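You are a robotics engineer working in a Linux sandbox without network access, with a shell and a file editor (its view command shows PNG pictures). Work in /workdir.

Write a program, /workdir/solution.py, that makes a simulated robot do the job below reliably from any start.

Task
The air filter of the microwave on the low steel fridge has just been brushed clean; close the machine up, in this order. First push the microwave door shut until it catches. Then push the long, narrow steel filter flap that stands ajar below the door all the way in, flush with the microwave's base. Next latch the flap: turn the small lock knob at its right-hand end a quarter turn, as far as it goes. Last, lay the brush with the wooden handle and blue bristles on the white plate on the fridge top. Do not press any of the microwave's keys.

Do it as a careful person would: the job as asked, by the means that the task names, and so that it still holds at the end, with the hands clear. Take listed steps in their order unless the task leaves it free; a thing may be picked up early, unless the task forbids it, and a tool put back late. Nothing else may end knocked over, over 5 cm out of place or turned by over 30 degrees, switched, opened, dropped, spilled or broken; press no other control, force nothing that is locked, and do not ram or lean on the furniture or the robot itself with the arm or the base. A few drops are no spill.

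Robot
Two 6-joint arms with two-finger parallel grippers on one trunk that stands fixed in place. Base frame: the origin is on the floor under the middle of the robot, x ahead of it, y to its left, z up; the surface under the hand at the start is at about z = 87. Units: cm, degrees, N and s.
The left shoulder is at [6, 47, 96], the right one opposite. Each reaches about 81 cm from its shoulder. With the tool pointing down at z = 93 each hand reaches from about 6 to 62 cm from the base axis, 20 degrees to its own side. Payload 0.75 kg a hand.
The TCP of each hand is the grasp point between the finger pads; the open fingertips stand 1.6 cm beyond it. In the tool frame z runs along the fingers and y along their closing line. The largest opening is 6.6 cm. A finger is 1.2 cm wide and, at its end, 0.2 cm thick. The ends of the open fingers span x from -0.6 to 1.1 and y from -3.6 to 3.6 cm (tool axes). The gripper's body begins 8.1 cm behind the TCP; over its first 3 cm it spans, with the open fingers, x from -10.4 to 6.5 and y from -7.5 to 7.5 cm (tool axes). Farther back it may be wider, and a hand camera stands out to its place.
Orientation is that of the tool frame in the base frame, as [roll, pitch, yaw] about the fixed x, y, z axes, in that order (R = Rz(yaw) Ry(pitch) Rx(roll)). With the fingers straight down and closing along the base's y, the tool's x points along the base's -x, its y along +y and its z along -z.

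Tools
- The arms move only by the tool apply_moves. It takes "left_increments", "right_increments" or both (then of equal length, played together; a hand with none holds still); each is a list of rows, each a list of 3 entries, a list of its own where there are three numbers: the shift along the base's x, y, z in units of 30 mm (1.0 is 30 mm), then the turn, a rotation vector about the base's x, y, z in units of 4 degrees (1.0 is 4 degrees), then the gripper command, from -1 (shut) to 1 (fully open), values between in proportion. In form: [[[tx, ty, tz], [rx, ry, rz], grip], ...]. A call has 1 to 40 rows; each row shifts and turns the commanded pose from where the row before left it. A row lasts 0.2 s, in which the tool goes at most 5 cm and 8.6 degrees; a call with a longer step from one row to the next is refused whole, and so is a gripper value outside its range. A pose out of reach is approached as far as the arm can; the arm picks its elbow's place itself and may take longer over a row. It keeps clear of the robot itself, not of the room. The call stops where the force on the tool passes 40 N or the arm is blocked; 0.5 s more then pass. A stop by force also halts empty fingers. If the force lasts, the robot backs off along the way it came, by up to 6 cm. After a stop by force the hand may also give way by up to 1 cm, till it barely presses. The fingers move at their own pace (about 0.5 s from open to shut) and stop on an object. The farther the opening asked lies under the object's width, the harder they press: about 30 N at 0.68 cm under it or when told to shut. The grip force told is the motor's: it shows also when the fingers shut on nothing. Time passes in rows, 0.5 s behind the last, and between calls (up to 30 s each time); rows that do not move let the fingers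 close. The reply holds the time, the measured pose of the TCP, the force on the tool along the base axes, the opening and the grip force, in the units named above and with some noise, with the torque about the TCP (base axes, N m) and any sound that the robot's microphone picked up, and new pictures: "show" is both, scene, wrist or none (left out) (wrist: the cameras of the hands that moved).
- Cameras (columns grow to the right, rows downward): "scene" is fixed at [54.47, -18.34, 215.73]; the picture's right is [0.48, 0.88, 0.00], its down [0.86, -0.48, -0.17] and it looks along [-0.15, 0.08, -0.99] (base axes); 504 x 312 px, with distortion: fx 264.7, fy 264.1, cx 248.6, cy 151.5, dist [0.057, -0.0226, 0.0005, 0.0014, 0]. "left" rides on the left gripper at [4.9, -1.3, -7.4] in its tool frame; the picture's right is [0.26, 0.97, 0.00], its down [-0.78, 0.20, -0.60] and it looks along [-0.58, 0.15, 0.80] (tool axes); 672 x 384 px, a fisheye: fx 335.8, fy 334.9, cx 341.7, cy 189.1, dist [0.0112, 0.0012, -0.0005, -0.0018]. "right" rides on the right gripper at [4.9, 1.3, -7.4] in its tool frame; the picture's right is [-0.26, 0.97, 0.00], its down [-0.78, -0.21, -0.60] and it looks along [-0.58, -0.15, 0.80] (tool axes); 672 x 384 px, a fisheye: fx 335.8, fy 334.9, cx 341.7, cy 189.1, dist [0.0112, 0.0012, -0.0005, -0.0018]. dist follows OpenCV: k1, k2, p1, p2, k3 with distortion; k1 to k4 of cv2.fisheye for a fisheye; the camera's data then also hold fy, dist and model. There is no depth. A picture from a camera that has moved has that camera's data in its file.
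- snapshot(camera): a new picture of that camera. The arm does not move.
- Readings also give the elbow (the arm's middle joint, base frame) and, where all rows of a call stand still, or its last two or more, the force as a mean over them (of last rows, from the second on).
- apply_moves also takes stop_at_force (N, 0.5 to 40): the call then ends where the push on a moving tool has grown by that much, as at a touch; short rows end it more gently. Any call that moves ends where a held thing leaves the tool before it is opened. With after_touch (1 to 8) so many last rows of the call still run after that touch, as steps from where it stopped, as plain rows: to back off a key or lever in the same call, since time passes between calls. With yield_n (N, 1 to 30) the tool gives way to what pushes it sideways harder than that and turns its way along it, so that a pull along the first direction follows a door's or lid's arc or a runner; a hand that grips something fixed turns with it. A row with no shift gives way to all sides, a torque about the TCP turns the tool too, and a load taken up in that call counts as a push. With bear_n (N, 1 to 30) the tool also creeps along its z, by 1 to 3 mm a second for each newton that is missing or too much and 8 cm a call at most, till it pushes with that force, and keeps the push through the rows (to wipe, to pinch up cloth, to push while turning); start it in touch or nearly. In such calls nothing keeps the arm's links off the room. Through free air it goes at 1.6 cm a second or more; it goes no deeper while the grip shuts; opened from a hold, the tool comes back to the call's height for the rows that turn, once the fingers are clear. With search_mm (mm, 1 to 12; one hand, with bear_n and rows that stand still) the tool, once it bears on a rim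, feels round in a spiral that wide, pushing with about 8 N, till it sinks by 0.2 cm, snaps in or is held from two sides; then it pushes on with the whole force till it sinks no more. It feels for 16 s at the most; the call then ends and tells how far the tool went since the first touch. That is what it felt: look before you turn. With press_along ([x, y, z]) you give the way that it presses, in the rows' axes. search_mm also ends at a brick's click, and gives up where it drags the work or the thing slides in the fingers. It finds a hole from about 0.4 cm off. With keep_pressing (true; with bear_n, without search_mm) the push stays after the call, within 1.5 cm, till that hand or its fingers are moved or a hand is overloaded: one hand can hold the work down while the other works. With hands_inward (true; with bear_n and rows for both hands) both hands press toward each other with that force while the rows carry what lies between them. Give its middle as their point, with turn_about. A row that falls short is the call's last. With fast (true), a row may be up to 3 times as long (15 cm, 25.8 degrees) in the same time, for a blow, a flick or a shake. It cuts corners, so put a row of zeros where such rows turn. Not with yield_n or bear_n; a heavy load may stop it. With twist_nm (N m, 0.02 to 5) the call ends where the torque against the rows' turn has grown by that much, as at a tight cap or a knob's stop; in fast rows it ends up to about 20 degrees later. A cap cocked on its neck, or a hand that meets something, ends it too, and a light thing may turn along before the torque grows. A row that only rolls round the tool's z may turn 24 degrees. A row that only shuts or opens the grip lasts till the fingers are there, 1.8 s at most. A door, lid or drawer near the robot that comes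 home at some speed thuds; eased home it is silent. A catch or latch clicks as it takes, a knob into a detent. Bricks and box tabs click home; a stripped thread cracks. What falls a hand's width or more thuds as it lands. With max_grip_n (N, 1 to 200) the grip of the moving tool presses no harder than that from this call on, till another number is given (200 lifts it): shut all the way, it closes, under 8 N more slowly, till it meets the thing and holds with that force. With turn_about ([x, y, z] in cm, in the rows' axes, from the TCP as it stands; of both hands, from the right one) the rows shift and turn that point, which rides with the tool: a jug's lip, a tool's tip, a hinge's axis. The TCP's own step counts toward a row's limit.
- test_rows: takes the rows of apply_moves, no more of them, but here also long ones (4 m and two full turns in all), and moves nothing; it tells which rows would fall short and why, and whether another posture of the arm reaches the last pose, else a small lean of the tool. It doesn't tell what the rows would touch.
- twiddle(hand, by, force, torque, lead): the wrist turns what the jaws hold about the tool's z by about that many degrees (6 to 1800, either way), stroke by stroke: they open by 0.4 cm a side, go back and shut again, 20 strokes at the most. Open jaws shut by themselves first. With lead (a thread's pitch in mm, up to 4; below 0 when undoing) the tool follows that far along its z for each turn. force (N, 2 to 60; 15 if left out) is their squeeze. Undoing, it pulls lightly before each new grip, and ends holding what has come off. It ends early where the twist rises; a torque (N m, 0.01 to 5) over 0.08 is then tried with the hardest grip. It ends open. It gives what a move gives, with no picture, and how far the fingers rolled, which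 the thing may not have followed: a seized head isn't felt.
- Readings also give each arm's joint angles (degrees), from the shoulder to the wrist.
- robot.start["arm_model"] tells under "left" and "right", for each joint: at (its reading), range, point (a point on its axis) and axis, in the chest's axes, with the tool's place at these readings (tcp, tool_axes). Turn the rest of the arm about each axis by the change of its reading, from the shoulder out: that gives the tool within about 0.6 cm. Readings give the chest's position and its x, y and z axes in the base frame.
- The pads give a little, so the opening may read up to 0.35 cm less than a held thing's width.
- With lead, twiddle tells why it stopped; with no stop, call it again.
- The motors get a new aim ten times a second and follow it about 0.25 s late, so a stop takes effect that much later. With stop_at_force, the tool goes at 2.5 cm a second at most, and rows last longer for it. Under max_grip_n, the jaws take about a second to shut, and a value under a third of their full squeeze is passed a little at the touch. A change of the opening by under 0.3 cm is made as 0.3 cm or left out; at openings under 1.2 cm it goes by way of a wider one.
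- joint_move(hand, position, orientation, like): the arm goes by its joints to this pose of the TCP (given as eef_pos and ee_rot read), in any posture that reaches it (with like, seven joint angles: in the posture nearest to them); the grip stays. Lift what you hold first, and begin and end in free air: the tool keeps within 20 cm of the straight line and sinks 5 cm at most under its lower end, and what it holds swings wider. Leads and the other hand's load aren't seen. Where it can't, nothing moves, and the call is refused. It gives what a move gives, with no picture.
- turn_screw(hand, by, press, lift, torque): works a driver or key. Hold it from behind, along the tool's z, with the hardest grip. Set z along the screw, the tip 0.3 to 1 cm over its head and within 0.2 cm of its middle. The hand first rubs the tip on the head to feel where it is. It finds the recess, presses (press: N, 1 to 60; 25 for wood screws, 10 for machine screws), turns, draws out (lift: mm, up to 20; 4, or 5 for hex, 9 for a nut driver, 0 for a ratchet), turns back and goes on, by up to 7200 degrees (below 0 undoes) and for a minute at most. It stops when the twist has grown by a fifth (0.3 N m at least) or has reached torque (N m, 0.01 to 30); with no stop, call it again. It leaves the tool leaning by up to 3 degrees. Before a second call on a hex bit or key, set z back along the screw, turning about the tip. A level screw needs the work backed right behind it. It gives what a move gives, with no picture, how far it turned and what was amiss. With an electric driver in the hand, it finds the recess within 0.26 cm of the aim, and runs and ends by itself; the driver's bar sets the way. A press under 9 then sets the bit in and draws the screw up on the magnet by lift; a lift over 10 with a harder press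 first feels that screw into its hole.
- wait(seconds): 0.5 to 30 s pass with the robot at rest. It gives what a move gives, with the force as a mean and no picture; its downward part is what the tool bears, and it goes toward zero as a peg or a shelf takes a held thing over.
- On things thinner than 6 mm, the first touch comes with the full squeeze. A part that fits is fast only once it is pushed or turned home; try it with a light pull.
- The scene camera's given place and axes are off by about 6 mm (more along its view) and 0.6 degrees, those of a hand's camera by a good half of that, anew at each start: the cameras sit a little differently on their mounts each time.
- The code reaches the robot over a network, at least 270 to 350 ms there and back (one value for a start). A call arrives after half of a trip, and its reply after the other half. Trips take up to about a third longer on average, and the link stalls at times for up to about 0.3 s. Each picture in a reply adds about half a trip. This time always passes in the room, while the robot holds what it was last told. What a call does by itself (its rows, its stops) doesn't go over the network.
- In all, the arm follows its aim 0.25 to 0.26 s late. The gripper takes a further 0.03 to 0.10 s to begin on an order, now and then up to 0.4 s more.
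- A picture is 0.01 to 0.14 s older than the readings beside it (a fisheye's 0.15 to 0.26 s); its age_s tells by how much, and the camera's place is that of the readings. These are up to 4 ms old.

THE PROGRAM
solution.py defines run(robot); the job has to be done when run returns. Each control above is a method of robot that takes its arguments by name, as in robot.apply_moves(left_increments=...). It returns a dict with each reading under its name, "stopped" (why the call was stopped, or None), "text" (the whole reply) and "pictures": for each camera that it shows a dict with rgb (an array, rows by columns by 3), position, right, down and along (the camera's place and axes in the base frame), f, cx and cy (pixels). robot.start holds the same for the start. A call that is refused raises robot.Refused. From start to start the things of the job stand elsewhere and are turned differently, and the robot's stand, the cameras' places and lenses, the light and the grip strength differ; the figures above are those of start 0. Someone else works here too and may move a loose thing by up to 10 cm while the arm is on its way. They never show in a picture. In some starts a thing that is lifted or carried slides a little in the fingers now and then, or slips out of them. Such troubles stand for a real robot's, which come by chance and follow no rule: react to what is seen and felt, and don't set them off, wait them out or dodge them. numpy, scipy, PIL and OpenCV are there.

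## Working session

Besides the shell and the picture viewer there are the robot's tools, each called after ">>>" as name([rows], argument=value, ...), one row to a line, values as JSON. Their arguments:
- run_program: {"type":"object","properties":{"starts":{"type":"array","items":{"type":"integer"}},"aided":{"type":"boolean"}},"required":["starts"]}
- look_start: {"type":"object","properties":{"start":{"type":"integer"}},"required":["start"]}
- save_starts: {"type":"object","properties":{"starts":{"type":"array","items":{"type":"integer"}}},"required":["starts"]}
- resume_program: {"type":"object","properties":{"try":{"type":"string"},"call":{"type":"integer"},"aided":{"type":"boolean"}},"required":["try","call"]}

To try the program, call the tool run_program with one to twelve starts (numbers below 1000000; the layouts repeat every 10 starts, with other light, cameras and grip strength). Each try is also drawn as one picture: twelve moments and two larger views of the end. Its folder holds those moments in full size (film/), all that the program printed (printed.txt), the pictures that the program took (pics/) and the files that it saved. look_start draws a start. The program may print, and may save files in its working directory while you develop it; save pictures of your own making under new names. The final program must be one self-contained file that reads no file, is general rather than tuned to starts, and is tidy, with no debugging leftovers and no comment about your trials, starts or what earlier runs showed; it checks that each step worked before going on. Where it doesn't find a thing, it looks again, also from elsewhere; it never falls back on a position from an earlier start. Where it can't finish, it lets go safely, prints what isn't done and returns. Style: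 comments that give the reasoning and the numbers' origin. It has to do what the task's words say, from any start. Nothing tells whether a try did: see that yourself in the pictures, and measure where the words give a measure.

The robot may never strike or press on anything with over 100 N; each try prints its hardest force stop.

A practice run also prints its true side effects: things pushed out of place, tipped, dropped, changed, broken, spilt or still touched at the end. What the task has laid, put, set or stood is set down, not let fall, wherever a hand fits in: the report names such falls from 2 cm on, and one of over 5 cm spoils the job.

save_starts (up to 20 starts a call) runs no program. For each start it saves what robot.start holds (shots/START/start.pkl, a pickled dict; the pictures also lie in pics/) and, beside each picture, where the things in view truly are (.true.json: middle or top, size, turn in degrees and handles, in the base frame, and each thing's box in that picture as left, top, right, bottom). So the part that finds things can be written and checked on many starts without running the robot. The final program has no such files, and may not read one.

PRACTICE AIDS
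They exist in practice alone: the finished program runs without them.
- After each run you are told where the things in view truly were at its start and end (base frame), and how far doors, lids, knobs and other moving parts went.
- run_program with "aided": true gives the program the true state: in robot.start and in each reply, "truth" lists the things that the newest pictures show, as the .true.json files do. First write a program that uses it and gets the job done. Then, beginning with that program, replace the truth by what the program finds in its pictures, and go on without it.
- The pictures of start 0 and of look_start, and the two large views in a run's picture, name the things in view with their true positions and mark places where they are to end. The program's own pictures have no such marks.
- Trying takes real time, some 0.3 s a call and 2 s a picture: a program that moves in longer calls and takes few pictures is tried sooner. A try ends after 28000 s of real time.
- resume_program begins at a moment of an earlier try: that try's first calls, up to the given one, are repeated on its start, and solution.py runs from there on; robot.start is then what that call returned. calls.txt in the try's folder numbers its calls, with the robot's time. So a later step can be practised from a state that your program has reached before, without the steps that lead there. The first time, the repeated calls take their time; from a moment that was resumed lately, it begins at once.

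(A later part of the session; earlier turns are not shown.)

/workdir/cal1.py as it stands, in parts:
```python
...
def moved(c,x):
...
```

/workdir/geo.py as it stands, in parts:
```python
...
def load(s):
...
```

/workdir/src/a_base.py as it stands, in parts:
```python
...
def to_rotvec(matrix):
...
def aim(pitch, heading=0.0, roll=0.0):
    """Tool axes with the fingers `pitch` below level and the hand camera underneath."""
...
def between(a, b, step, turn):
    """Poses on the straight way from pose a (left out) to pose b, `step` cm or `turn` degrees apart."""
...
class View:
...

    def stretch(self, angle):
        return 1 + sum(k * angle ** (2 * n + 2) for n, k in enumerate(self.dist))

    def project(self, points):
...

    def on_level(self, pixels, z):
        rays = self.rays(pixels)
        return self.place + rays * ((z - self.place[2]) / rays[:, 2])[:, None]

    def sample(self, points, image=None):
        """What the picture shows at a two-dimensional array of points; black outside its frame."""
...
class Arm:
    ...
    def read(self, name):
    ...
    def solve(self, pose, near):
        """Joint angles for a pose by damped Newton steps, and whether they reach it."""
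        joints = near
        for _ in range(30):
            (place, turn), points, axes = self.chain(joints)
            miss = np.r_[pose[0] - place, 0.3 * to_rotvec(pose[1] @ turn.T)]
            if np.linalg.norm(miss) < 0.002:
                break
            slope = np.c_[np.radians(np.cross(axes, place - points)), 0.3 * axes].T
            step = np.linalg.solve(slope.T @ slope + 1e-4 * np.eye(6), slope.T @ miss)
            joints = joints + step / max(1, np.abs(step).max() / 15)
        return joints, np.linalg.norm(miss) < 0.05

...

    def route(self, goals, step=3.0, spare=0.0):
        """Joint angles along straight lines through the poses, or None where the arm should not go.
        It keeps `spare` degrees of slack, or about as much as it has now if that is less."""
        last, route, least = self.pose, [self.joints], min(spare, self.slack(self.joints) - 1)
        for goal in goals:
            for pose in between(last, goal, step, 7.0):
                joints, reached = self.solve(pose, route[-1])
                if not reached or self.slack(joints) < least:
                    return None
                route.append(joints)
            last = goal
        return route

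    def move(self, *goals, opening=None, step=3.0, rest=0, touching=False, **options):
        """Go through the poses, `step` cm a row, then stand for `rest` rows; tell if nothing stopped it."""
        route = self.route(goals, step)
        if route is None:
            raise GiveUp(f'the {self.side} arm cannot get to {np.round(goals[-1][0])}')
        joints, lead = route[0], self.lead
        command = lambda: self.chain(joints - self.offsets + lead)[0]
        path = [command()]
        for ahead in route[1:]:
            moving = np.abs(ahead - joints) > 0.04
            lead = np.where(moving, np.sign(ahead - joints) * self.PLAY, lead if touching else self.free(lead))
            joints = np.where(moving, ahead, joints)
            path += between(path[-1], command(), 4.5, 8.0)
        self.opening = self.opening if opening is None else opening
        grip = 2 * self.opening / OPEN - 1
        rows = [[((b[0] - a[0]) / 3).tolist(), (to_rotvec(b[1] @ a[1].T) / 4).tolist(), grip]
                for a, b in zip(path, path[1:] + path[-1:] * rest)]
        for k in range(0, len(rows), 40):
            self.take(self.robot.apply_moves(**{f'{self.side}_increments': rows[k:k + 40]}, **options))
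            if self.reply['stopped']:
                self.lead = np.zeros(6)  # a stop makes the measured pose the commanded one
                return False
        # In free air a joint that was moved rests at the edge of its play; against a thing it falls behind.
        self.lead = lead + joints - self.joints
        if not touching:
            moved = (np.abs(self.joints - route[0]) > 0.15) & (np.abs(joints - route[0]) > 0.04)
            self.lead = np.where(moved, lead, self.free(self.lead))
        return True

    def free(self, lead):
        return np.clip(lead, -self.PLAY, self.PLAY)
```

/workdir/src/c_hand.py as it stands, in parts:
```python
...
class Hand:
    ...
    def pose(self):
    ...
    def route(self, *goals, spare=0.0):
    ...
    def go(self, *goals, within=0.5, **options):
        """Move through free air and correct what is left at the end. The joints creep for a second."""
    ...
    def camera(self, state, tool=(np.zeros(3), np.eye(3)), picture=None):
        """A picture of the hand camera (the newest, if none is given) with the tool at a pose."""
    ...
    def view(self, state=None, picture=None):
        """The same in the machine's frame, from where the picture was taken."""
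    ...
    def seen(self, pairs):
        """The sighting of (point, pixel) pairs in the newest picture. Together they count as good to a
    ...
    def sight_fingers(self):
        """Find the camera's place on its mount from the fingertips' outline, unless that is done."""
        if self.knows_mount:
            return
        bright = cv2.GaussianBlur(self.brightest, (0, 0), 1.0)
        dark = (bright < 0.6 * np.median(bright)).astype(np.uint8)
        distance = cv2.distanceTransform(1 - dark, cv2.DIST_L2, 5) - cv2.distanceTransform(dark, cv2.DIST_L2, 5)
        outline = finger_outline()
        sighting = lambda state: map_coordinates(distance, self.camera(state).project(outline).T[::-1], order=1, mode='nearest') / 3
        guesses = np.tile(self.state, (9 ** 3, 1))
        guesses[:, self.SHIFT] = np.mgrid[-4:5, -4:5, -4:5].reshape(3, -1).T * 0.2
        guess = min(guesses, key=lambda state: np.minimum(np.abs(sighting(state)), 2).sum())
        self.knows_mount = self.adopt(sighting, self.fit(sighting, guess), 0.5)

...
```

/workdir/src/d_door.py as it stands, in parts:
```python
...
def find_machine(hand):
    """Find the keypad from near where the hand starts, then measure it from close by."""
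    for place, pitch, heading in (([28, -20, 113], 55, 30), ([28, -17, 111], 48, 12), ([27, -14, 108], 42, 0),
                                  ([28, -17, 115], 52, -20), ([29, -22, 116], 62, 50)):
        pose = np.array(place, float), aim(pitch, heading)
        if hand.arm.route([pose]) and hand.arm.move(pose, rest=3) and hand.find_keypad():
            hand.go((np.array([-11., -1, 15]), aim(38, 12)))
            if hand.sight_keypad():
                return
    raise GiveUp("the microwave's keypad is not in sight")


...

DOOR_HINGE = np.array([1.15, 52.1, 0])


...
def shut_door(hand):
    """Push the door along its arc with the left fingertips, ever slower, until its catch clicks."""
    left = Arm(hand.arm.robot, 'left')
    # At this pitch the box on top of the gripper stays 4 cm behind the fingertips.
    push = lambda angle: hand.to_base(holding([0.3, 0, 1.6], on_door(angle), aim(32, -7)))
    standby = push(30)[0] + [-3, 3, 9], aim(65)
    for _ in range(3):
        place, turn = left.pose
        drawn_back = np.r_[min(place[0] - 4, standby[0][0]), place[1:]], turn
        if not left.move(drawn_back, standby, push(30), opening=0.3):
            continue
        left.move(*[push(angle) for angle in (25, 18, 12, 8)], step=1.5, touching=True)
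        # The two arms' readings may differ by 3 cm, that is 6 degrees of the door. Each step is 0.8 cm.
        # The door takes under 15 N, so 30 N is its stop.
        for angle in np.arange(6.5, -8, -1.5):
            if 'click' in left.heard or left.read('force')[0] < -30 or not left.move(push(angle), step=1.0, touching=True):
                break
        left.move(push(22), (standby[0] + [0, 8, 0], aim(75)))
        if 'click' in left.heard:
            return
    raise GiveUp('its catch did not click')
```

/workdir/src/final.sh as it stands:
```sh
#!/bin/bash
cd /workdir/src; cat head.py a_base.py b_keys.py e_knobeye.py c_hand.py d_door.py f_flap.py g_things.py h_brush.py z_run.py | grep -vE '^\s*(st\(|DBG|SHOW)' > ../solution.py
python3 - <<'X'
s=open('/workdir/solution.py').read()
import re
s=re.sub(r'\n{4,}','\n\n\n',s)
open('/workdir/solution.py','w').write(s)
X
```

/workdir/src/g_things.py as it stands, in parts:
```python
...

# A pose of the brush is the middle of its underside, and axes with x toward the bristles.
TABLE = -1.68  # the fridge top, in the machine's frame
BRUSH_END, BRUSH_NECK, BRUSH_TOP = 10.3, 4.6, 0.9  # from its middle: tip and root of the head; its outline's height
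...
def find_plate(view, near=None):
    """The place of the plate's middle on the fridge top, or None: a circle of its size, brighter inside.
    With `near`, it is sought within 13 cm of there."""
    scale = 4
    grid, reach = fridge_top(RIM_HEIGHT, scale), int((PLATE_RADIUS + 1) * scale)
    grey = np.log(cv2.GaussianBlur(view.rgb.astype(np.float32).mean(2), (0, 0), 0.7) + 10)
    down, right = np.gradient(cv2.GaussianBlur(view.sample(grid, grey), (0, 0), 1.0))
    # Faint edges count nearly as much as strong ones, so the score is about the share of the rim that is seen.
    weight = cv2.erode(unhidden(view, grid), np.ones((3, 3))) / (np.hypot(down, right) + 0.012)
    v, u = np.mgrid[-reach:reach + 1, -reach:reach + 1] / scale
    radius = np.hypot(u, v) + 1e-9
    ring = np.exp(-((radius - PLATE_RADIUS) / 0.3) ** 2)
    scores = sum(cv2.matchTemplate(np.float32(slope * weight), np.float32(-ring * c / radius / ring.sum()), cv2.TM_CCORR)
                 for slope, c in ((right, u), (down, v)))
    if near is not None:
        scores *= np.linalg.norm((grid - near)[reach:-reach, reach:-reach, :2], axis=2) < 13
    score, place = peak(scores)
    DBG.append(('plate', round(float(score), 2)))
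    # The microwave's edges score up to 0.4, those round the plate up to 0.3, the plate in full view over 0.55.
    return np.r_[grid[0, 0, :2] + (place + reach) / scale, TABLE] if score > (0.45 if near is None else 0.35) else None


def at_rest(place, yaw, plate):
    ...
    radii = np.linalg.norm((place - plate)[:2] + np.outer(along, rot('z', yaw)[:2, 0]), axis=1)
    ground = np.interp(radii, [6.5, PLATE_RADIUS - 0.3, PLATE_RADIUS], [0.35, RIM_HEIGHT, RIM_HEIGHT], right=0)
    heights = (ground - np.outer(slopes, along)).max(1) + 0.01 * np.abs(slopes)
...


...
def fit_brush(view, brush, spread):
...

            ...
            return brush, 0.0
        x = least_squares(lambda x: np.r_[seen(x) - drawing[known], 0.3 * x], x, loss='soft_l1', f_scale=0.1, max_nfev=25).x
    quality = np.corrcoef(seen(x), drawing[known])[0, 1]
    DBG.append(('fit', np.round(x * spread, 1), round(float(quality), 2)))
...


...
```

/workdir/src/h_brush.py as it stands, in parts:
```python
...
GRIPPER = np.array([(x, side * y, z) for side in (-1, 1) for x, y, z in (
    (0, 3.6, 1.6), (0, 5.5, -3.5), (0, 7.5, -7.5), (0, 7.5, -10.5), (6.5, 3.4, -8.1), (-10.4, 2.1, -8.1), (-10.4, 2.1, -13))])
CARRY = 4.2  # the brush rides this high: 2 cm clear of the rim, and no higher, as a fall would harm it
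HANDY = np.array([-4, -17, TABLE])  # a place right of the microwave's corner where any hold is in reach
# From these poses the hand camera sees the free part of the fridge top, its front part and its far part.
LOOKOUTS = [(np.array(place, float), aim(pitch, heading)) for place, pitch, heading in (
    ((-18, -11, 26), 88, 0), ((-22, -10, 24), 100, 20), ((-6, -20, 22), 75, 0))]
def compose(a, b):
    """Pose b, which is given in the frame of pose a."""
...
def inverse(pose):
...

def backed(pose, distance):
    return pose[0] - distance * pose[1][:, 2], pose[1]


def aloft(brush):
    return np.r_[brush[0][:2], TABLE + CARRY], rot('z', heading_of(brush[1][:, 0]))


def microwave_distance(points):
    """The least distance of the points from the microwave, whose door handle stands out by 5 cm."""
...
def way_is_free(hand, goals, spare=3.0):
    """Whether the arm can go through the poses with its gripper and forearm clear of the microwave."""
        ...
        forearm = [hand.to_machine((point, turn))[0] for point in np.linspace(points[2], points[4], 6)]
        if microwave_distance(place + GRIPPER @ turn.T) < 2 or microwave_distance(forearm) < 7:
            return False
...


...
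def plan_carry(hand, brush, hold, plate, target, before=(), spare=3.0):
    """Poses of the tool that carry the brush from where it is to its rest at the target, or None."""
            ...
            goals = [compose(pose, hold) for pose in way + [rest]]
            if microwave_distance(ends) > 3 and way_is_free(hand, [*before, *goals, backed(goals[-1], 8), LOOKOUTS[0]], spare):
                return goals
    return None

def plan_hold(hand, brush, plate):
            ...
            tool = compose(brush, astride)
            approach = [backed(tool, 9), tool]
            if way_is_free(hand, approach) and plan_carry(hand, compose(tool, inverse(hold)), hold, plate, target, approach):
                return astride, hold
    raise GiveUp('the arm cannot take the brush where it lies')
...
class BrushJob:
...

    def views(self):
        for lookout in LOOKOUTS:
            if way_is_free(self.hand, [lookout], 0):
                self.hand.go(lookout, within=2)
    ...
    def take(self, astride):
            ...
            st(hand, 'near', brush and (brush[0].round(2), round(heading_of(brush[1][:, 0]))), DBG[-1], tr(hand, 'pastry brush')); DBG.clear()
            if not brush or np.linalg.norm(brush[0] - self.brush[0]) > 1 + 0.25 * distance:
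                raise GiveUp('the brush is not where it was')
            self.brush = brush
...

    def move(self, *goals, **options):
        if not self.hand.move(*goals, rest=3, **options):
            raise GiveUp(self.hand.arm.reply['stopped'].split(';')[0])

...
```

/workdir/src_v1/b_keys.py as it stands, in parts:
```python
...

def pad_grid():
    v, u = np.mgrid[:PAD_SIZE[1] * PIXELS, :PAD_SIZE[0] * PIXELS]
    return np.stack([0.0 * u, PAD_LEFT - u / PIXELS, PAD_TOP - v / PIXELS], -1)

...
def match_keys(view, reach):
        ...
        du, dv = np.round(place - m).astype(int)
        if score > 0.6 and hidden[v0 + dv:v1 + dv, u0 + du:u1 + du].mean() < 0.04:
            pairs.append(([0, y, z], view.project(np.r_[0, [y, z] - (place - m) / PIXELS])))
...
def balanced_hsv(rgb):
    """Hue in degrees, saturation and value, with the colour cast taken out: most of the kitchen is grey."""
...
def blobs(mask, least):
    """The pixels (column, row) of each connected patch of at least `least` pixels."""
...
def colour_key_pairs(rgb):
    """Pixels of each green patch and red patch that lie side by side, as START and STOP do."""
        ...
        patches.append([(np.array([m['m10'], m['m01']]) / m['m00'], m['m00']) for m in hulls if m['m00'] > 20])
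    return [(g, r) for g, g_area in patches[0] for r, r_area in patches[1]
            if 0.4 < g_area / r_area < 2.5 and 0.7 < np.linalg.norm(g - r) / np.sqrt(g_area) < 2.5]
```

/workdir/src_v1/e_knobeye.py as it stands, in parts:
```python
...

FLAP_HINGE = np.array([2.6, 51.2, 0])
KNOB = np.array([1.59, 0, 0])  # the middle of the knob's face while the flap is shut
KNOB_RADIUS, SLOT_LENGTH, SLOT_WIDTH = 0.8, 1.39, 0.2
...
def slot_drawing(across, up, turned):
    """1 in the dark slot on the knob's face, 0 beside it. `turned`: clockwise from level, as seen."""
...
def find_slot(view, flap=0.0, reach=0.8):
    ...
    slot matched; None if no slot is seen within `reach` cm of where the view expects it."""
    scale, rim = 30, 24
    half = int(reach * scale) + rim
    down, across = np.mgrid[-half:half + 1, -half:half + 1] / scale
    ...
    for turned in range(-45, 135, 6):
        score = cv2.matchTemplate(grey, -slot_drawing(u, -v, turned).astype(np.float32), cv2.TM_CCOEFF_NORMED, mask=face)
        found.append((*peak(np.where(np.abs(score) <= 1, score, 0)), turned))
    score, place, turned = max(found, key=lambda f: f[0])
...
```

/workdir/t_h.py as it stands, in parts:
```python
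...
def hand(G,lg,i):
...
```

```bash
cd /workdir/src; python3 - <<'E'
def sub(p,*pairs):
    s=open(p).read()
    for a,b in pairs:
        assert s.count(a)==1,(p,a,s.count(a))
        s=s.replace(a,b)
    open(p,'w').write(s)
sub('a_base.py',
("""    def on_level(self, pixels, z):
        rays = self.rays(pixels)
        return self.place + rays * ((z - self.place[2]) / rays[:, 2])[:, None]

""",""),
("""    def stretch(self, angle):
""","""    def stretch(self, angle):
        \"\"\"The distortion of cv2.fisheye at an angle off the axis.\"\"\"
"""),
("""            miss = np.r_[pose[0] - place, 0.3 * to_rotvec(pose[1] @ turn.T)]
""","""            # A degree counts as 0.3 cm, which is what it makes over the gripper's length.
            miss = np.r_[pose[0] - place, 0.3 * to_rotvec(pose[1] @ turn.T)]
"""),
("""            path += between(path[-1], command(), 4.5, 8.0)
""","""            path += between(path[-1], command(), 4.5, 8.0)  # a row may go 5 cm and 8.6 degrees
"""),
("""        \"\"\"Go through the poses, `step` cm a row, then stand for `rest` rows; tell if nothing stopped it.\"\"\"
""","""        \"\"\"Go through the poses, `step` cm a row, then stand for `rest` rows; tell if nothing stopped it.
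        `touching`: the tool may be held back by a thing, so what it lags is a push that is kept.\"\"\"
"""),
("""    def free(self, lead):
""","""    def free(self, lead):
        \"\"\"As much of a lead as a joint can have without moving.\"\"\"
"""),
("""    def route(self, goals, step=3.0, spare=0.0):
""","""    def route(self, goals, step=3.0, spare=0.0):
"""),
)
sub('b_keys.py',
("""def pad_grid():
""","""def pad_grid():
    \"\"\"The points in the plane of the keys that make up a flattened picture of the keypad.\"\"\"
"""),
("""        if score > 0.6 and hidden[""","""        # A key that is partly hidden would match beside its place.
        if score > 0.6 and hidden["""),
("""    return [(g, r) for g, g_area in patches[0]""","""    # The two keys are about as large, and 1.3 times the root of their area apart; allow for a slanting view.
    return [(g, r) for g, g_area in patches[0]"""),
)
sub('e_knobeye.py',
("""FLAP_HINGE = np.array([2.6, 51.2, 0])
""","""# Measured on the machine, like the keys.
FLAP_HINGE = np.array([2.6, 51.2, 0])  # on its upright axis, in the plane of the flap's face
"""),
("""    scale, rim = 30, 24
""","""    scale, rim = 30, 24  # pixels to the cm, and to the knob's radius
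"""),
("""        score = cv2.matchTemplate(grey, -slot_drawing(u, -v, turned).astype(np.float32), cv2.TM_CCOEFF_NORMED, mask=face)
""","""        drawing = -slot_drawing(u, -v, turned).astype(np.float32)
        score = cv2.matchTemplate(grey, drawing, cv2.TM_CCOEFF_NORMED, mask=face)
"""),
)
sub('c_hand.py',
("""        sighting = lambda state: map_coordinates(distance, self.camera(state).project(outline).T[::-1], order=1, mode='nearest') / 3
""","""        sighting = lambda state: map_coordinates(distance, self.camera(state).project(outline).T[::-1],
                                                 order=1, mode='nearest') / 3
        # Begin at the best of all shifts up to 0.8 cm, twice the mount's spread.
"""),
)
sub('d_door.py',
("""    for place, pitch, heading in (([28, -20, 113], 55, 30)""","""    # These looks stay 20 cm over the fridge top, and fan out from 50 degrees left to 20 degrees right.
    for place, pitch, heading in (([28, -20, 113], 55, 30)"""),
("""            hand.go((np.array([-11., -1, 15]), aim(38, 12)))
""","""            hand.go((np.array([-11., -1, 15]), aim(38, 12)))  # right of the door's sweep, with the keys in view
"""),
("""DOOR_HINGE = np.array([1.15, 52.1, 0])
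""","""DOOR_HINGE = np.array([1.15, 52.1, 0])  # on its upright axis, 1.35 cm behind the door's face (measured)
"""),
("""    standby = push(30)[0] + [-3, 3, 9], aim(65)
""","""    standby = push(30)[0] + [-3, 3, 9], aim(65)  # outside a door that stands ajar
"""),
("""            if 'click' in left.heard or left.read('force')[0] < -30 or not left.move(push(angle), step=1.0, touching=True):
""","""            home = 'click' in left.heard or left.read('force')[0] < -30
            if home or not left.move(push(angle), step=1.0, touching=True):
"""),
)
sub('g_things.py',
("""    scores = sum(cv2.matchTemplate(np.float32(slope * weight), np.float32(-ring * c / radius / ring.sum()), cv2.TM_CCORR)
""","""    ring /= radius * ring.sum()
    scores = sum(cv2.matchTemplate(np.float32(slope * weight), np.float32(-ring * c), cv2.TM_CCORR)
"""),
("""        x = least_squares(lambda x: np.r_[seen(x) - drawing[known], 0.3 * x], x, loss='soft_l1', f_scale=0.1, max_nfev=25).x
""","""        misses = lambda x: np.r_[seen(x) - drawing[known], 0.3 * x]
        x = least_squares(misses, x, loss='soft_l1', f_scale=0.1, max_nfev=25).x
"""),
("""    ground = np.interp(""","""    # The plate's floor is 0.35 cm high and 6.5 cm in radius, and rises from there to the rim.
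    ground = np.interp("""),
("""# A pose of the brush is the middle of its underside, and axes with x toward the bristles.
""","""# A pose of the brush is the middle of its underside, and axes with x toward the bristles. Sizes are measured.
"""),
)
sub('h_brush.py',
("""    (0, 3.6, 1.6), (0, 5.5, -3.5), (0, 7.5, -7.5), (0, 7.5, -10.5), (6.5, 3.4, -8.1), (-10.4, 2.1, -8.1), (-10.4, 2.1, -13))])
""","""    (0, 3.6, 1.6), (0, 5.5, -3.5), (0, 7.5, -7.5), (0, 7.5, -10.5),
    (6.5, 3.4, -8.1), (-10.4, 2.1, -8.1), (-10.4, 2.1, -13))])
"""),
("""            if microwave_distance(ends) > 3 and way_is_free(hand, [*before, *goals, backed(goals[-1], 8), LOOKOUTS[0]], spare):
""","""            after = backed(goals[-1], 8), LOOKOUTS[0]
            if microwave_distance(ends) > 3 and way_is_free(hand, [*before, *goals, *after], spare):
"""),
("""            approach = [backed(tool, 9), tool]
            if way_is_free(hand, approach) and plan_carry(hand, compose(tool, inverse(hold)), hold, plate, target, approach):
""","""            approach, gripped = [backed(tool, 9), tool], compose(tool, inverse(hold))
            if way_is_free(hand, approach) and plan_carry(hand, gripped, hold, plate, target, approach):
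"""),
("""def backed(pose, distance):
""","""def backed(pose, distance):
    \"\"\"A tool pose drawn back along the fingers.\"\"\"
"""),
("""def aloft(brush):
""","""def aloft(brush):
    \"\"\"The brush level and at carrying height over where it is.\"\"\"
"""),
("""        if microwave_distance(place + GRIPPER @ turn.T) < 2 or""","""        # The forearm is taken by its middle line, so it needs its own radius more.
        if microwave_distance(place + GRIPPER @ turn.T) < 2 or"""),
("""    def views(self):
""","""    def views(self):
        \"\"\"One view of the fridge top after another, for as long as more are asked for.\"\"\"
"""),
("""            if not brush or np.linalg.norm(brush[0] - self.brush[0]) > 1 + 0.25 * distance:
""","""            # Looks from farther off are less exact; more than that means it has been moved.
            if not brush or np.linalg.norm(brush[0] - self.brush[0]) > 1 + 0.25 * distance:
"""),
("""    def move(self, *goals, **options):
""","""    def move(self, *goals, **options):
        \"\"\"Move with the brush in hand; the robot stops the call if it slips out.\"\"\"
"""),
)
E
./final.sh; cd ..; awk 'length>120{print FNR": "$0}' solution.py; python3 -c "
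import solution as s, numpy as np
print(np.linalg.norm(s.RED_KEY-s.GREEN_KEY))"; grep -n "on_level" t_*.py | head -3; grep -n '"size"\|START\|STOP' -r shots/0/*.true.json | head; python3 - <<'E'
import pickle,glob,json
import numpy as np, solution as s
for f in sorted(glob.glob('/workdir/runs/016_start*/log.pkl'))[:3]:
    lg=pickle.load(open(f,'rb'))
    n=0
    for e in lg[1:12]:
        p=e[3].get('pictures',{}).get('right')
        if p:
            rgb=np.asarray(p['rgb'])
            import cv2
            hue,sat,val=s.balanced_hsv(rgb); vivid=(sat>.3)&(val>60)
            G=[cv2.moments(cv2.convexHull(b.astype(np.int32))) for b in s.blobs(vivid&(abs(hue-110)<35),30)]
            for g,r in s.colour_key_pairs(rgb):
                a=[m['m00'] for m in G if m['m00']>20 and np.allclose([m['m10']/m['m00'],m['m01']/m['m00']],g)][0]
                print(np.linalg.norm(g-r)/np.sqrt(a))
E
```

```text
3.2699999999999996
1.5149276154701938
1.434111534997775
1.5505060017326686
1.464153553192634
1.554159624249366
1.6069217568507561grep: shots/0/*.true.json: No such file or directory
```

```bash
cd /workdir/src; sed -i 's/and 1.3 times the root/and 1.5 times the root/' b_keys.py; ./final.sh; cd ..; cp solution.py final_v1.py; md5sum solution.py
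```

```text
1f70d9724201572324e40251ba55d77a  solution.py
```

>>> run_program(starts=[100,101,102,103,104,105,106,107,108,109])

```text
start 100: the program ran to its end; ended at 161 s after 93 calls; force stops 0; side effects: none; picture: runs/017_start100/film.png
truly, at the start (base frame, cm): microwave door middle [37.5, 20.7, 107.2], turned to 20.0 degrees (shut 0.0, open 105.0); air filter flap middle [39.8, 15.0, 88.6], turned to 15.0 degrees (shut 0.0, open 60.0); filter lock knob middle [32.8, -9.1, 88.7], turned to 90.0 degrees (shut 0.0, open 90.0); pastry brush middle [44.7, -24.8, 87.6], turned 60.0 degrees; side plate middle [67.2, -33.7, 88.0], turned 167.0 degrees; defrost key middle [44.0, -5.2, 113.8], slid to -0.0 (shut 0.0, open 0.2); half power key middle [44.0, -5.2, 111.8], slid to -0.0 (shut 0.0, open 0.2); double portion key middle [44.0, -5.2, 96.2], slid to -0.0 (shut 0.0, open 0.2); chicken drumette middle [55.2, 23.4, 96.4], turned 33.0 degrees; chicken drumette middle [52.4, 15.7, 96.5], turned 110.0 degrees
truly, at the end (base frame, cm): microwave door middle [44.9, 19.4, 107.2], turned to 0.0 degrees (shut 0.0, open 105.0); pastry brush middle [66.5, -33.9, 89.5], turned 12.0 degrees; side plate middle [67.2, -33.7, 88.0], turned 167.0 degrees; double portion key middle [44.0, -5.2, 96.2], slid to -0.0 (shut 0.0, open 0.2); wing dish middle [59.3, 18.4, 95.7], turned -90.0 degrees
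truly, parts that move: microwave door turns from 0 (shut) to 105 (open) degrees: 20 at the start, 0 to 20 on the way, 0 at the end; air filter flap turns from 0 (shut) to 60 (open) degrees: 15 at the start, -0 to 15 on the way, 0 at the end; filter lock knob turns from 0 (shut) to 90 (open) degrees: 90 at the start, -0 to 90 on the way, 0.1 at the end; defrost key slides from 0 (shut) to 2 (open) mm: -0 at the start, -0 to -0 on the way, -0 at the end; half power key slides from 0 (shut) to 2 (open) mm: -0 at the start, -0 to -0 on the way, -0 at the end; double portion key slides from 0 (shut) to 2 (open) mm: -0 at the start, -0 to -0 on the way, -0 at the end; number two key slides from 0 (shut) to 2 (open) mm: -0 at the start, -0 to -0 on the way, -0 at the end; number four key slides from 0 (shut) to 2 (open) mm: -0 at the start, -0 to -0 on the way, -0 at the end
The door is shut, the flap is in and latched, and the brush lies on the plate.

start 101: the program ran to its end; ended at 188 s after 110 calls; force stops 0; side effects: none; picture: runs/017_start101/film.png
truly, at the start (base frame, cm): microwave door middle [42.5, 20.7, 107.2], turned to 20.0 degrees (shut 0.0, open 105.0); air filter flap middle [44.8, 15.0, 88.6], turned to 15.0 degrees (shut 0.0, open 60.0); filter lock knob middle [37.8, -9.1, 88.7], turned to 90.0 degrees (shut 0.0, open 90.0); pastry brush middle [41.9, -25.0, 87.6], turned -55.0 degrees; side plate middle [65.2, -28.3, 88.0], turned 81.0 degrees
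truly, at the end (base frame, cm): microwave door middle [49.9, 19.4, 107.2], turned to 0.0 degrees (shut 0.0, open 105.0); pastry brush middle [63.7, -28.8, 89.3], turned 18.0 degrees; side plate middle [65.3, -28.3, 88.0], turned 81.0 degrees; half power key middle [49.0, -5.2, 111.8], slid to -0.0 (shut 0.0, open 0.2); medium power key middle [49.0, -5.2, 109.7], slid to -0.0 (shut 0.0, open 0.2); full power key middle [49.0, -5.2, 107.7], slid to -0.0 (shut 0.0, open 0.2); time key middle [49.0, -5.2, 104.9], slid to -0.0 (shut 0.0, open 0.2); wing dish middle [64.2, 18.4, 95.7], turned -90.0 degrees; chicken wing flat middle [67.8, 19.6, 96.5], turned -70.0 degrees
truly, parts that move: microwave door turns from 0 (shut) to 105 (open) degrees: 20 at the start, 0 to 20 on the way, 0 at the end; air filter flap turns from 0 (shut) to 60 (open) degrees: 15 at the start, 0 to 15 on the way, 0 at the end; filter lock knob turns from 0 (shut) to 90 (open) degrees: 90 at the start, -0 to 90 on the way, -0 at the end; number two key slides from 0 (shut) to 2 (open) mm: -0 at the start, -0 to -0 on the way, -0 at the end; number four key slides from 0 (shut) to 2 (open) mm: -0 at the start, -0 to -0 on the way, -0 at the end; number six key slides from 0 (shut) to 2 (open) mm: -0 at the start, -0 to -0 on the way, -0 at the end; number one key slides from 0 (shut) to 2 (open) mm: -0 at the start, -0 to -0 on the way, -0 at the end; number three key slides from 0 (shut) to 2 (open) mm: -0 at the start, -0 to -0 on the way, -0 at the end
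Once more: the brush has slipped.
The door is shut, the flap is in and latched, and the brush lies on the plate.

start 102: the program ran to its end; ended at 166 s after 93 calls; force stops 0; side effects: none; picture: runs/017_start102/film.png
truly, at the start (base frame, cm): microwave door middle [42.5, 20.7, 107.2], turned to 20.0 degrees (shut 0.0, open 105.0); air filter flap middle [44.8, 15.0, 88.6], turned to 15.0 degrees (shut 0.0, open 60.0); filter lock knob middle [37.8, -9.1, 88.7], turned to 90.0 degrees (shut 0.0, open 90.0); pastry brush middle [47.7, -20.8, 87.6], turned -162.0 degrees; side plate middle [73.4, -30.4, 88.0], turned -26.0 degrees; half power key middle [49.0, -5.2, 111.8], slid to -0.0 (shut 0.0, open 0.2); medium power key middle [49.0, -5.2, 109.7], slid to -0.0 (shut 0.0, open 0.2); full power key middle [49.0, -5.2, 107.7], slid to -0.0 (shut 0.0, open 0.2); number seven key middle [49.0, -7.5, 102.5], slid to -0.0 (shut 0.0, open 0.2); stop key middle [49.0, -5.2, 102.1], slid to -0.0 (shut 0.0, open 0.2); number nine key middle [49.0, -7.5, 99.0], slid to -0.0 (shut 0.0, open 0.2); start key middle [49.0, -5.2, 98.8], slid to -0.0 (shut 0.0, open 0.2); ten more seconds key middle [49.0, -8.6, 96.2], slid to -0.0 (shut 0.0, open 0.2); double portion key middle [49.0, -5.2, 96.2], slid to -0.0 (shut 0.0, open 0.2)
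truly, at the end (base frame, cm): microwave door middle [49.9, 19.4, 107.2], turned to 0.0 degrees (shut 0.0, open 105.0); pastry brush middle [72.0, -30.7, 89.3], turned -166.0 degrees; side plate middle [73.4, -30.4, 88.0], turned -26.0 degrees; defrost key middle [49.0, -5.2, 113.8], slid to -0.0 (shut 0.0, open 0.2); half power key middle [49.0, -5.2, 111.8], slid to -0.0 (shut 0.0, open 0.2); medium power key middle [49.0, -5.2, 109.7], slid to -0.0 (shut 0.0, open 0.2); full power key middle [49.0, -5.2, 107.7], slid to -0.0 (shut 0.0, open 0.2); number seven key middle [49.0, -7.5, 102.5], slid to -0.0 (shut 0.0, open 0.2); stop key middle [49.0, -5.2, 102.1], slid to -0.0 (shut 0.0, open 0.2); number nine key middle [49.0, -7.5, 99.0], slid to -0.0 (shut 0.0, open 0.2); start key middle [49.0, -5.2, 98.8], slid to -0.0 (shut 0.0, open 0.2); ten more seconds key middle [49.0, -8.6, 96.2], slid to -0.0 (shut 0.0, open 0.2); double portion key middle [49.0, -5.2, 96.2], slid to -0.0 (shut 0.0, open 0.2); chicken wing flat middle [60.9, 16.8, 96.3], turned -66.0 degrees; chicken wing flat middle [65.3, 12.1, 96.4], turned -166.0 degrees
truly, parts that move: microwave door turns from 0 (shut) to 105 (open) degrees: 20 at the start, 0 to 20 on the way, 0 at the end; air filter flap turns from 0 (shut) to 60 (open) degrees: 15 at the start, -0 to 15 on the way, 0 at the end; filter lock knob turns from 0 (shut) to 90 (open) degrees: 90 at the start, -0 to 90 on the way, 0 at the end; half power key slides from 0 (shut) to 2 (open) mm: -0 at the start, -0 to -0 on the way, -0 at the end; medium power key slides from 0 (shut) to 2 (open) mm: -0 at the start, -0 to -0 on the way, -0 at the end; full power key slides from 0 (shut) to 2 (open) mm: -0 at the start, -0 to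 -0 on the way, -0 at the end; number seven key slides from 0 (shut) to 2 (open) mm: -0 at the start, -0 to -0 on the way, -0 at the end; stop key slides from 0 (shut) to 2 (open) mm: -0 at the start, -0 to -0 on the way, -0 at the end
The door is shut, the flap is in and latched, and the brush lies on the plate.

start 103: the program ran to its end; ended at 157 s after 89 calls; force stops 0; side effects: none; picture: runs/017_start103/film.png
truly, at the start (base frame, cm): microwave door middle [37.5, 20.7, 107.2], turned to 20.0 degrees (shut 0.0, open 105.0); air filter flap middle [39.8, 15.0, 88.6], turned to 15.0 degrees (shut 0.0, open 60.0); filter lock knob middle [32.8, -9.1, 88.7], turned to 90.0 degrees (shut 0.0, open 90.0); pastry brush middle [40.4, -25.9, 87.6], turned -150.0 degrees; side plate middle [65.5, -26.0, 88.0], turned 3.0 degrees; defrost key middle [44.0, -5.2, 113.8], slid to -0.0 (shut 0.0, open 0.2); half power key middle [44.0, -5.2, 111.8], slid to -0.0 (shut 0.0, open 0.2); medium power key middle [44.0, -5.2, 109.7], slid to -0.0 (shut 0.0, open 0.2); full power key middle [44.0, -5.2, 107.7], slid to -0.0 (shut 0.0, open 0.2)
truly, at the end (base frame, cm): microwave door middle [44.9, 19.4, 107.2], turned to 0.0 degrees (shut 0.0, open 105.0); pastry brush middle [66.5, -25.8, 89.5], turned -161.0 degrees; side plate middle [65.5, -26.0, 88.0], turned 3.0 degrees; full power key middle [44.0, -5.2, 107.7], slid to -0.0 (shut 0.0, open 0.2); chicken drumette middle [59.3, 18.6, 96.6], turned 115.0 degrees; wing dish middle [59.3, 18.4, 95.7], turned -90.0 degrees; chicken wing flat middle [60.3, 12.1, 96.4], turned -166.0 degrees
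truly, parts that move: microwave door turns from 0 (shut) to 105 (open) degrees: 20 at the start, 0 to 20 on the way, 0 at the end; air filter flap turns from 0 (shut) to 60 (open) degrees: 15 at the start, -0 to 15 on the way, 0.1 at the end; filter lock knob turns from 0 (shut) to 90 (open) degrees: 90 at the start, -0 to 90 on the way, -0 at the end; defrost key slides from 0 (shut) to 2 (open) mm: -0 at the start, -0 to -0 on the way, -0 at the end; half power key slides from 0 (shut) to 2 (open) mm: -0 at the start, -0 to -0 on the way, -0 at the end; medium power key slides from 0 (shut) to 2 (open) mm: -0 at the start, -0 to -0 on the way, -0 at the end; full power key slides from 0 (shut) to 2 (open) mm: -0 at the start, -0 to -0 on the way, -0 at the end; number two key slides from 0 (shut) to 2 (open) mm: -0 at the start, -0 to -0 on the way, -0 at the end
The door is shut, the flap is in and latched, and the brush lies on the plate.

start 104: the program ran to its end; ended at 166 s after 92 calls; force stops 0; side effects: none; picture: runs/017_start104/film.png
truly, at the start (base frame, cm): microwave door middle [42.5, 20.7, 107.2], turned to 20.0 degrees (shut 0.0, open 105.0); air filter flap middle [44.8, 15.0, 88.6], turned to 15.0 degrees (shut 0.0, open 60.0); filter lock knob middle [37.8, -9.1, 88.7], turned to 90.0 degrees (shut 0.0, open 90.0); pastry brush middle [43.8, -25.9, 87.6], turned 93.0 degrees; side plate middle [66.8, -26.9, 88.0], turned 84.0 degrees; half power key middle [49.0, -5.2, 111.8], slid to -0.0 (shut 0.0, open 0.2)
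truly, at the end (base frame, cm): microwave door middle [49.9, 19.4, 107.2], turned to 0.0 degrees (shut 0.0, open 105.0); pastry brush middle [65.6, -27.4, 89.4], turned 19.0 degrees; side plate middle [66.9, -26.9, 88.0], turned 84.0 degrees; defrost key middle [49.0, -5.2, 113.8], slid to -0.0 (shut 0.0, open 0.2); half power key middle [49.0, -5.2, 111.8], slid to -0.0 (shut 0.0, open 0.2); medium power key middle [49.0, -5.2, 109.7], slid to -0.0 (shut 0.0, open 0.2); full power key middle [49.0, -5.2, 107.7], slid to -0.0 (shut 0.0, open 0.2); chicken drumette middle [57.4, 15.7, 96.5], turned 110.0 degrees; wing dish middle [64.2, 18.4, 95.7], turned -90.0 degrees
truly, parts that move: microwave door turns from 0 (shut) to 105 (open) degrees: 20 at the start, 0 to 20 on the way, 0 at the end; air filter flap turns from 0 (shut) to 60 (open) degrees: 15 at the start, -0 to 15 on the way, 0 at the end; filter lock knob turns from 0 (shut) to 90 (open) degrees: 90 at the start, -0 to 90 on the way, -0 at the end; half power key slides from 0 (shut) to 2 (open) mm: -0 at the start, -0 to -0 on the way, -0 at the end; number two key slides from 0 (shut) to 2 (open) mm: -0 at the start, -0 to -0 on the way, -0 at the end; number four key slides from 0 (shut) to 2 (open) mm: -0 at the start, -0 to -0 on the way, -0 at the end; number six key slides from 0 (shut) to 2 (open) mm: -0 at the start, -0 to -0 on the way, -0 at the end; number one key slides from 0 (shut) to 2 (open) mm: -0 at the start, -0 to -0 on the way, -0 at the end
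The door is shut, the flap is in and latched, and the brush lies on the plate.

start 105: the program ran to its end; ended at 180 s after 103 calls; force stops 0; side effects: none; picture: runs/017_start105/film.png
truly, at the start (base frame, cm): microwave door middle [47.5, 20.7, 107.2], turned to 20.0 degrees (shut 0.0, open 105.0); air filter flap middle [49.8, 15.0, 88.6], turned to 15.0 degrees (shut 0.0, open 60.0); filter lock knob middle [42.8, -9.1, 88.7], turned to 90.0 degrees (shut 0.0, open 90.0); pastry brush middle [53.6, -33.1, 87.6], turned 117.0 degrees; side plate middle [76.4, -34.0, 88.0], turned 179.0 degrees; number two key middle [54.0, -9.7, 113.1], slid to -0.0 (shut 0.0, open 0.2); number four key middle [54.0, -9.7, 109.6], slid to -0.0 (shut 0.0, open 0.2); number one key middle [54.0, -7.5, 113.1], slid to -0.0 (shut 0.0, open 0.2); number three key middle [54.0, -7.5, 109.6], slid to -0.0 (shut 0.0, open 0.2); number six key middle [54.0, -9.7, 106.1], slid to -0.0 (shut 0.0, open 0.2); number five key middle [54.0, -7.5, 106.1], slid to -0.0 (shut 0.0, open 0.2); number eight key middle [54.0, -9.7, 102.5], slid to -0.0 (shut 0.0, open 0.2); number seven key middle [54.0, -7.5, 102.5], slid to -0.0 (shut 0.0, open 0.2); number zero key middle [54.0, -9.7, 99.0], slid to -0.0 (shut 0.0, open 0.2); number nine key middle [54.0, -7.5, 99.0], slid to -0.0 (shut 0.0, open 0.2); ten more seconds key middle [54.0, -8.6, 96.2], slid to -0.0 (shut 0.0, open 0.2)
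truly, at the end (base frame, cm): microwave door middle [54.9, 19.4, 107.2], turned to 0.0 degrees (shut 0.0, open 105.0); pastry brush middle [74.9, -34.4, 89.3], turned -169.0 degrees; side plate middle [76.5, -34.0, 88.0], turned 179.0 degrees; chicken drumette middle [62.4, 15.6, 96.5], turned 110.0 degrees; chicken wing flat middle [65.9, 16.8, 96.3], turned -66.0 degrees; wing dish middle [69.3, 18.4, 95.7], turned -90.0 degrees; chicken wing flat middle [70.3, 12.1, 96.4], turned -166.0 degrees
truly, parts that move: microwave door turns from 0 (shut) to 105 (open) degrees: 20 at the start, 0 to 20 on the way, 0 at the end; air filter flap turns from 0 (shut) to 60 (open) degrees: 15 at the start, -0 to 15 on the way, 0 at the end; filter lock knob turns from 0 (shut) to 90 (open) degrees: 90 at the start, -0 to 90 on the way, -0 at the end; number two key slides from 0 (shut) to 2 (open) mm: -0 at the start, -0 to -0 on the way, -0 at the end; number four key slides from 0 (shut) to 2 (open) mm: -0 at the start, -0 to -0 on the way, -0 at the end; number one key slides from 0 (shut) to 2 (open) mm: -0 at the start, -0 to -0 on the way, -0 at the end; number three key slides from 0 (shut) to 2 (open) mm: -0 at the start, -0 to -0 on the way, -0 at the end; number six key slides from 0 (shut) to 2 (open) mm: -0 at the start, -0 to -0 on the way, -0 at the end
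The door is shut, the flap is in and latched, and the brush lies on the plate.

start 106: the program ran to its end; ended at 162 s after 91 calls; force stops 0; side effects: none; picture: runs/017_start106/film.png
truly, at the start (base frame, cm): microwave door middle [42.5, 15.7, 107.2], turned to 20.0 degrees (shut 0.0, open 105.0); air filter flap middle [44.8, 10.0, 88.6], turned to 15.0 degrees (shut 0.0, open 60.0); filter lock knob middle [37.8, -14.1, 88.7], turned to 90.0 degrees (shut 0.0, open 90.0); pastry brush middle [40.2, -34.1, 87.6], turned 44.0 degrees; side plate middle [65.5, -38.8, 88.0], turned 96.0 degrees; number four key middle [49.0, -14.7, 109.6], slid to -0.0 (shut 0.0, open 0.2); number six key middle [49.0, -14.7, 106.1], slid to -0.0 (shut 0.0, open 0.2)
truly, at the end (base frame, cm): microwave door middle [49.9, 14.4, 107.2], turned to 0.0 degrees (shut 0.0, open 105.0); pastry brush middle [64.3, -39.3, 89.4], turned 8.0 degrees; side plate middle [65.5, -38.8, 88.0], turned 96.0 degrees; half power key middle [49.0, -10.2, 111.8], slid to -0.0 (shut 0.0, open 0.2); medium power key middle [49.0, -10.2, 109.7], slid to -0.0 (shut 0.0, open 0.2); full power key middle [49.0, -10.2, 107.7], slid to -0.0 (shut 0.0, open 0.2); chicken wing flat middle [60.9, 11.8, 96.3], turned -66.0 degrees; chicken drumette middle [64.3, 13.6, 96.6], turned 115.0 degrees; wing dish middle [64.3, 13.4, 95.7], turned -90.0 degrees; chicken wing flat middle [65.3, 7.1, 96.4], turned -166.0 degrees
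truly, parts that move: microwave door turns from 0 (shut) to 105 (open) degrees: 20 at the start, 0 to 20 on the way, 0 at the end; air filter flap turns from 0 (shut) to 60 (open) degrees: 15 at the start, -0 to 15 on the way, 0 at the end; filter lock knob turns from 0 (shut) to 90 (open) degrees: 90 at the start, -0 to 90 on the way, -0 at the end; number four key slides from 0 (shut) to 2 (open) mm: -0 at the start, -0 to -0 on the way, -0 at the end; number six key slides from 0 (shut) to 2 (open) mm: -0 at the start, -0 to -0 on the way, -0 at the end; number two key slides from 0 (shut) to 2 (open) mm: -0 at the start, -0 to -0 on the way, -0 at the end; number one key slides from 0 (shut) to 2 (open) mm: -0 at the start, -0 to -0 on the way, -0 at the end; number three key slides from 0 (shut) to 2 (open) mm: -0 at the start, -0 to -0 on the way, -0 at the end
The door is shut, the flap is in and latched, and the brush lies on the plate.

start 107: the program ran to its end; ended at 148 s after 86 calls; force stops 0; side effects: none; picture: runs/017_start107/film.png
truly, at the start (base frame, cm): microwave door middle [37.5, 20.7, 107.2], turned to 20.0 degrees (shut 0.0, open 105.0); air filter flap middle [39.8, 15.0, 88.6], turned to 15.0 degrees (shut 0.0, open 60.0); filter lock knob middle [32.8, -9.1, 88.7], turned to 90.0 degrees (shut 0.0, open 90.0); pastry brush middle [44.3, -30.7, 87.6], turned 74.0 degrees; side plate middle [63.4, -27.6, 88.0], turned 71.0 degrees; half power key middle [44.0, -5.2, 111.8], slid to -0.0 (shut 0.0, open 0.2); medium power key middle [44.0, -5.2, 109.7], slid to -0.0 (shut 0.0, open 0.2); full power key middle [44.0, -5.2, 107.7], slid to -0.0 (shut 0.0, open 0.2); time key middle [44.0, -5.2, 104.9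], slid to -0.0 (shut 0.0, open 0.2); chicken wing flat middle [55.9, 16.8, 96.3], turned -66.0 degrees
truly, at the end (base frame, cm): microwave door middle [44.9, 19.4, 107.2], turned to 0.0 degrees (shut 0.0, open 105.0); pastry brush middle [62.5, -27.8, 89.4], turned 19.0 degrees; side plate middle [63.5, -27.6, 88.0], turned 71.0 degrees; half power key middle [44.0, -5.2, 111.8], slid to -0.0 (shut 0.0, open 0.2); medium power key middle [44.0, -5.2, 109.7], slid to -0.0 (shut 0.0, open 0.2); full power key middle [44.0, -5.2, 107.7], slid to -0.0 (shut 0.0, open 0.2); time key middle [44.0, -5.2, 104.9], slid to -0.0 (shut 0.0, open 0.2); chicken drumette middle [59.3, 18.6, 96.6], turned 115.0 degrees; wing dish middle [59.2, 18.4, 95.7], turned -90.0 degrees; chicken wing flat middle [62.8, 19.6, 96.5], turned -70.0 degrees; chicken wing flat middle [60.3, 12.1, 96.4], turned -166.0 degrees
truly, parts that move: microwave door turns from 0 (shut) to 105 (open) degrees: 20 at the start, 0 to 20 on the way, 0 at the end; air filter flap turns from 0 (shut) to 60 (open) degrees: 15 at the start, -0 to 15 on the way, 0 at the end; filter lock knob turns from 0 (shut) to 90 (open) degrees: 90 at the start, -0 to 90 on the way, -0 at the end; half power key slides from 0 (shut) to 2 (open) mm: -0 at the start, -0 to -0 on the way, -0 at the end; medium power key slides from 0 (shut) to 2 (open) mm: -0 at the start, -0 to -0 on the way, -0 at the end; full power key slides from 0 (shut) to 2 (open) mm: -0 at the start, -0 to -0 on the way, -0 at the end; time key slides from 0 (shut) to 2 (open) mm: -0 at the start, -0 to -0 on the way, -0 at the end; number two key slides from 0 (shut) to 2 (open) mm: -0 at the start, -0 to -0 on the way, -0 at the end
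The door is shut, the flap is in and latched, and the brush lies on the plate.

start 108: the program ran to its end; ended at 155 s after 92 calls; force stops 0; side effects: none; picture: runs/017_start108/film.png
truly, at the start (base frame, cm): microwave door middle [42.5, 20.7, 107.2], turned to 20.0 degrees (shut 0.0, open 105.0); air filter flap middle [44.8, 15.0, 88.6], turned to 15.0 degrees (shut 0.0, open 60.0); filter lock knob middle [37.8, -9.1, 88.7], turned to 90.0 degrees (shut 0.0, open 90.0); pastry brush middle [39.3, -25.9, 87.6], turned -74.0 degrees; side plate middle [64.2, -30.8, 88.0], turned -112.0 degrees; medium power key middle [49.0, -5.2, 109.7], slid to -0.0 (shut 0.0, open 0.2); time key middle [49.0, -5.2, 104.9], slid to -0.0 (shut 0.0, open 0.2); stop key middle [49.0, -5.2, 102.1], slid to -0.0 (shut 0.0, open 0.2); double portion key middle [49.0, -5.2, 96.2], slid to -0.0 (shut 0.0, open 0.2); chicken drumette middle [60.2, 23.4, 96.4], turned 33.0 degrees
truly, at the end (base frame, cm): microwave door middle [49.9, 19.4, 107.2], turned to 0.0 degrees (shut 0.0, open 105.0); pastry brush middle [62.9, -30.9, 89.4], turned 17.0 degrees; side plate middle [64.2, -30.8, 88.0], turned -112.0 degrees; half power key middle [49.0, -5.2, 111.8], slid to -0.0 (shut 0.0, open 0.2); medium power key middle [49.0, -5.2, 109.7], slid to -0.0 (shut 0.0, open 0.2); full power key middle [49.0, -5.2, 107.7], slid to -0.0 (shut 0.0, open 0.2); time key middle [49.0, -5.2, 104.9], slid to -0.0 (shut 0.0, open 0.2); double portion key middle [49.0, -5.2, 96.2], slid to -0.0 (shut 0.0, open 0.2); chicken drumette middle [60.2, 23.4, 96.4], turned 33.0 degrees; chicken wing flat middle [60.9, 16.8, 96.3], turned -66.0 degrees; chicken drumette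 middle [64.3, 18.6, 96.6], turned 115.0 degrees; wing dish middle [64.2, 18.4, 95.7], turned -90.0 degrees
truly, parts that move: microwave door turns from 0 (shut) to 105 (open) degrees: 20 at the start, 0 to 20 on the way, 0 at the end; air filter flap turns from 0 (shut) to 60 (open) degrees: 15 at the start, 0 to 15 on the way, 0.1 at the end; filter lock knob turns from 0 (shut) to 90 (open) degrees: 90 at the start, -0 to 90 on the way, -0 at the end; medium power key slides from 0 (shut) to 2 (open) mm: -0 at the start, -0 to -0 on the way, -0 at the end; time key slides from 0 (shut) to 2 (open) mm: -0 at the start, -0 to -0 on the way, -0 at the end; stop key slides from 0 (shut) to 2 (open) mm: -0 at the start, -0 to -0 on the way, -0 at the end; double portion key slides from 0 (shut) to 2 (open) mm: -0 at the start, -0 to -0 on the way, -0 at the end; number two key slides from 0 (shut) to 2 (open) mm: -0 at the start, -0 to -0 on the way, -0 at the end
The door is shut, the flap is in and latched, and the brush lies on the plate.

start 109: the program ran to its end; ended at 169 s after 99 calls; force stops 0; side effects: none; picture: runs/017_start109/film.png
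truly, at the start (base frame, cm): microwave door middle [37.5, 20.7, 107.2], turned to 20.0 degrees (shut 0.0, open 105.0); air filter flap middle [39.8, 15.0, 88.6], turned to 15.0 degrees (shut 0.0, open 60.0); filter lock knob middle [32.8, -9.1, 88.7], turned to 90.0 degrees (shut 0.0, open 90.0); pastry brush middle [33.5, -17.8, 87.6], turned -66.0 degrees; side plate middle [61.2, -33.9, 88.0], turned -74.0 degrees; number four key middle [44.0, -9.7, 109.6], slid to -0.0 (shut 0.0, open 0.2)
truly, at the end (base frame, cm): microwave door middle [44.9, 19.4, 107.2], turned to 0.0 degrees (shut 0.0, open 105.0); pastry brush middle [59.7, -34.5, 89.3], turned 15.0 degrees; side plate middle [61.3, -33.9, 88.0], turned -74.0 degrees; time key middle [44.0, -5.2, 104.9], slid to -0.0 (shut 0.0, open 0.2); chicken drumette middle [59.3, 18.6, 96.6], turned 115.0 degrees; wing dish middle [59.3, 18.4, 95.7], turned -90.0 degrees; chicken wing flat middle [60.3, 12.1, 96.4], turned -166.0 degrees
truly, parts that move: microwave door turns from 0 (shut) to 105 (open) degrees: 20 at the start, 0 to 20 on the way, 0 at the end; air filter flap turns from 0 (shut) to 60 (open) degrees: 15 at the start, -0 to 15 on the way, 0.1 at the end; filter lock knob turns from 0 (shut) to 90 (open) degrees: 90 at the start, -0 to 90 on the way, -0 at the end; number four key slides from 0 (shut) to 2 (open) mm: -0 at the start, -0 to -0 on the way, -0 at the end; number two key slides from 0 (shut) to 2 (open) mm: -0 at the start, -0 to -0 on the way, -0 at the end; number six key slides from 0 (shut) to 2 (open) mm: -0 at the start, -0 to -0 on the way, -0 at the end; number one key slides from 0 (shut) to 2 (open) mm: -0 at the start, -0 to -0 on the way, -0 at the end; number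 three key slides from 0 (shut) to 2 (open) mm: -0 at the start, -0 to -0 on the way, -0 at the end
The door is shut, the flap is in and latched, and the brush lies on the plate.
```

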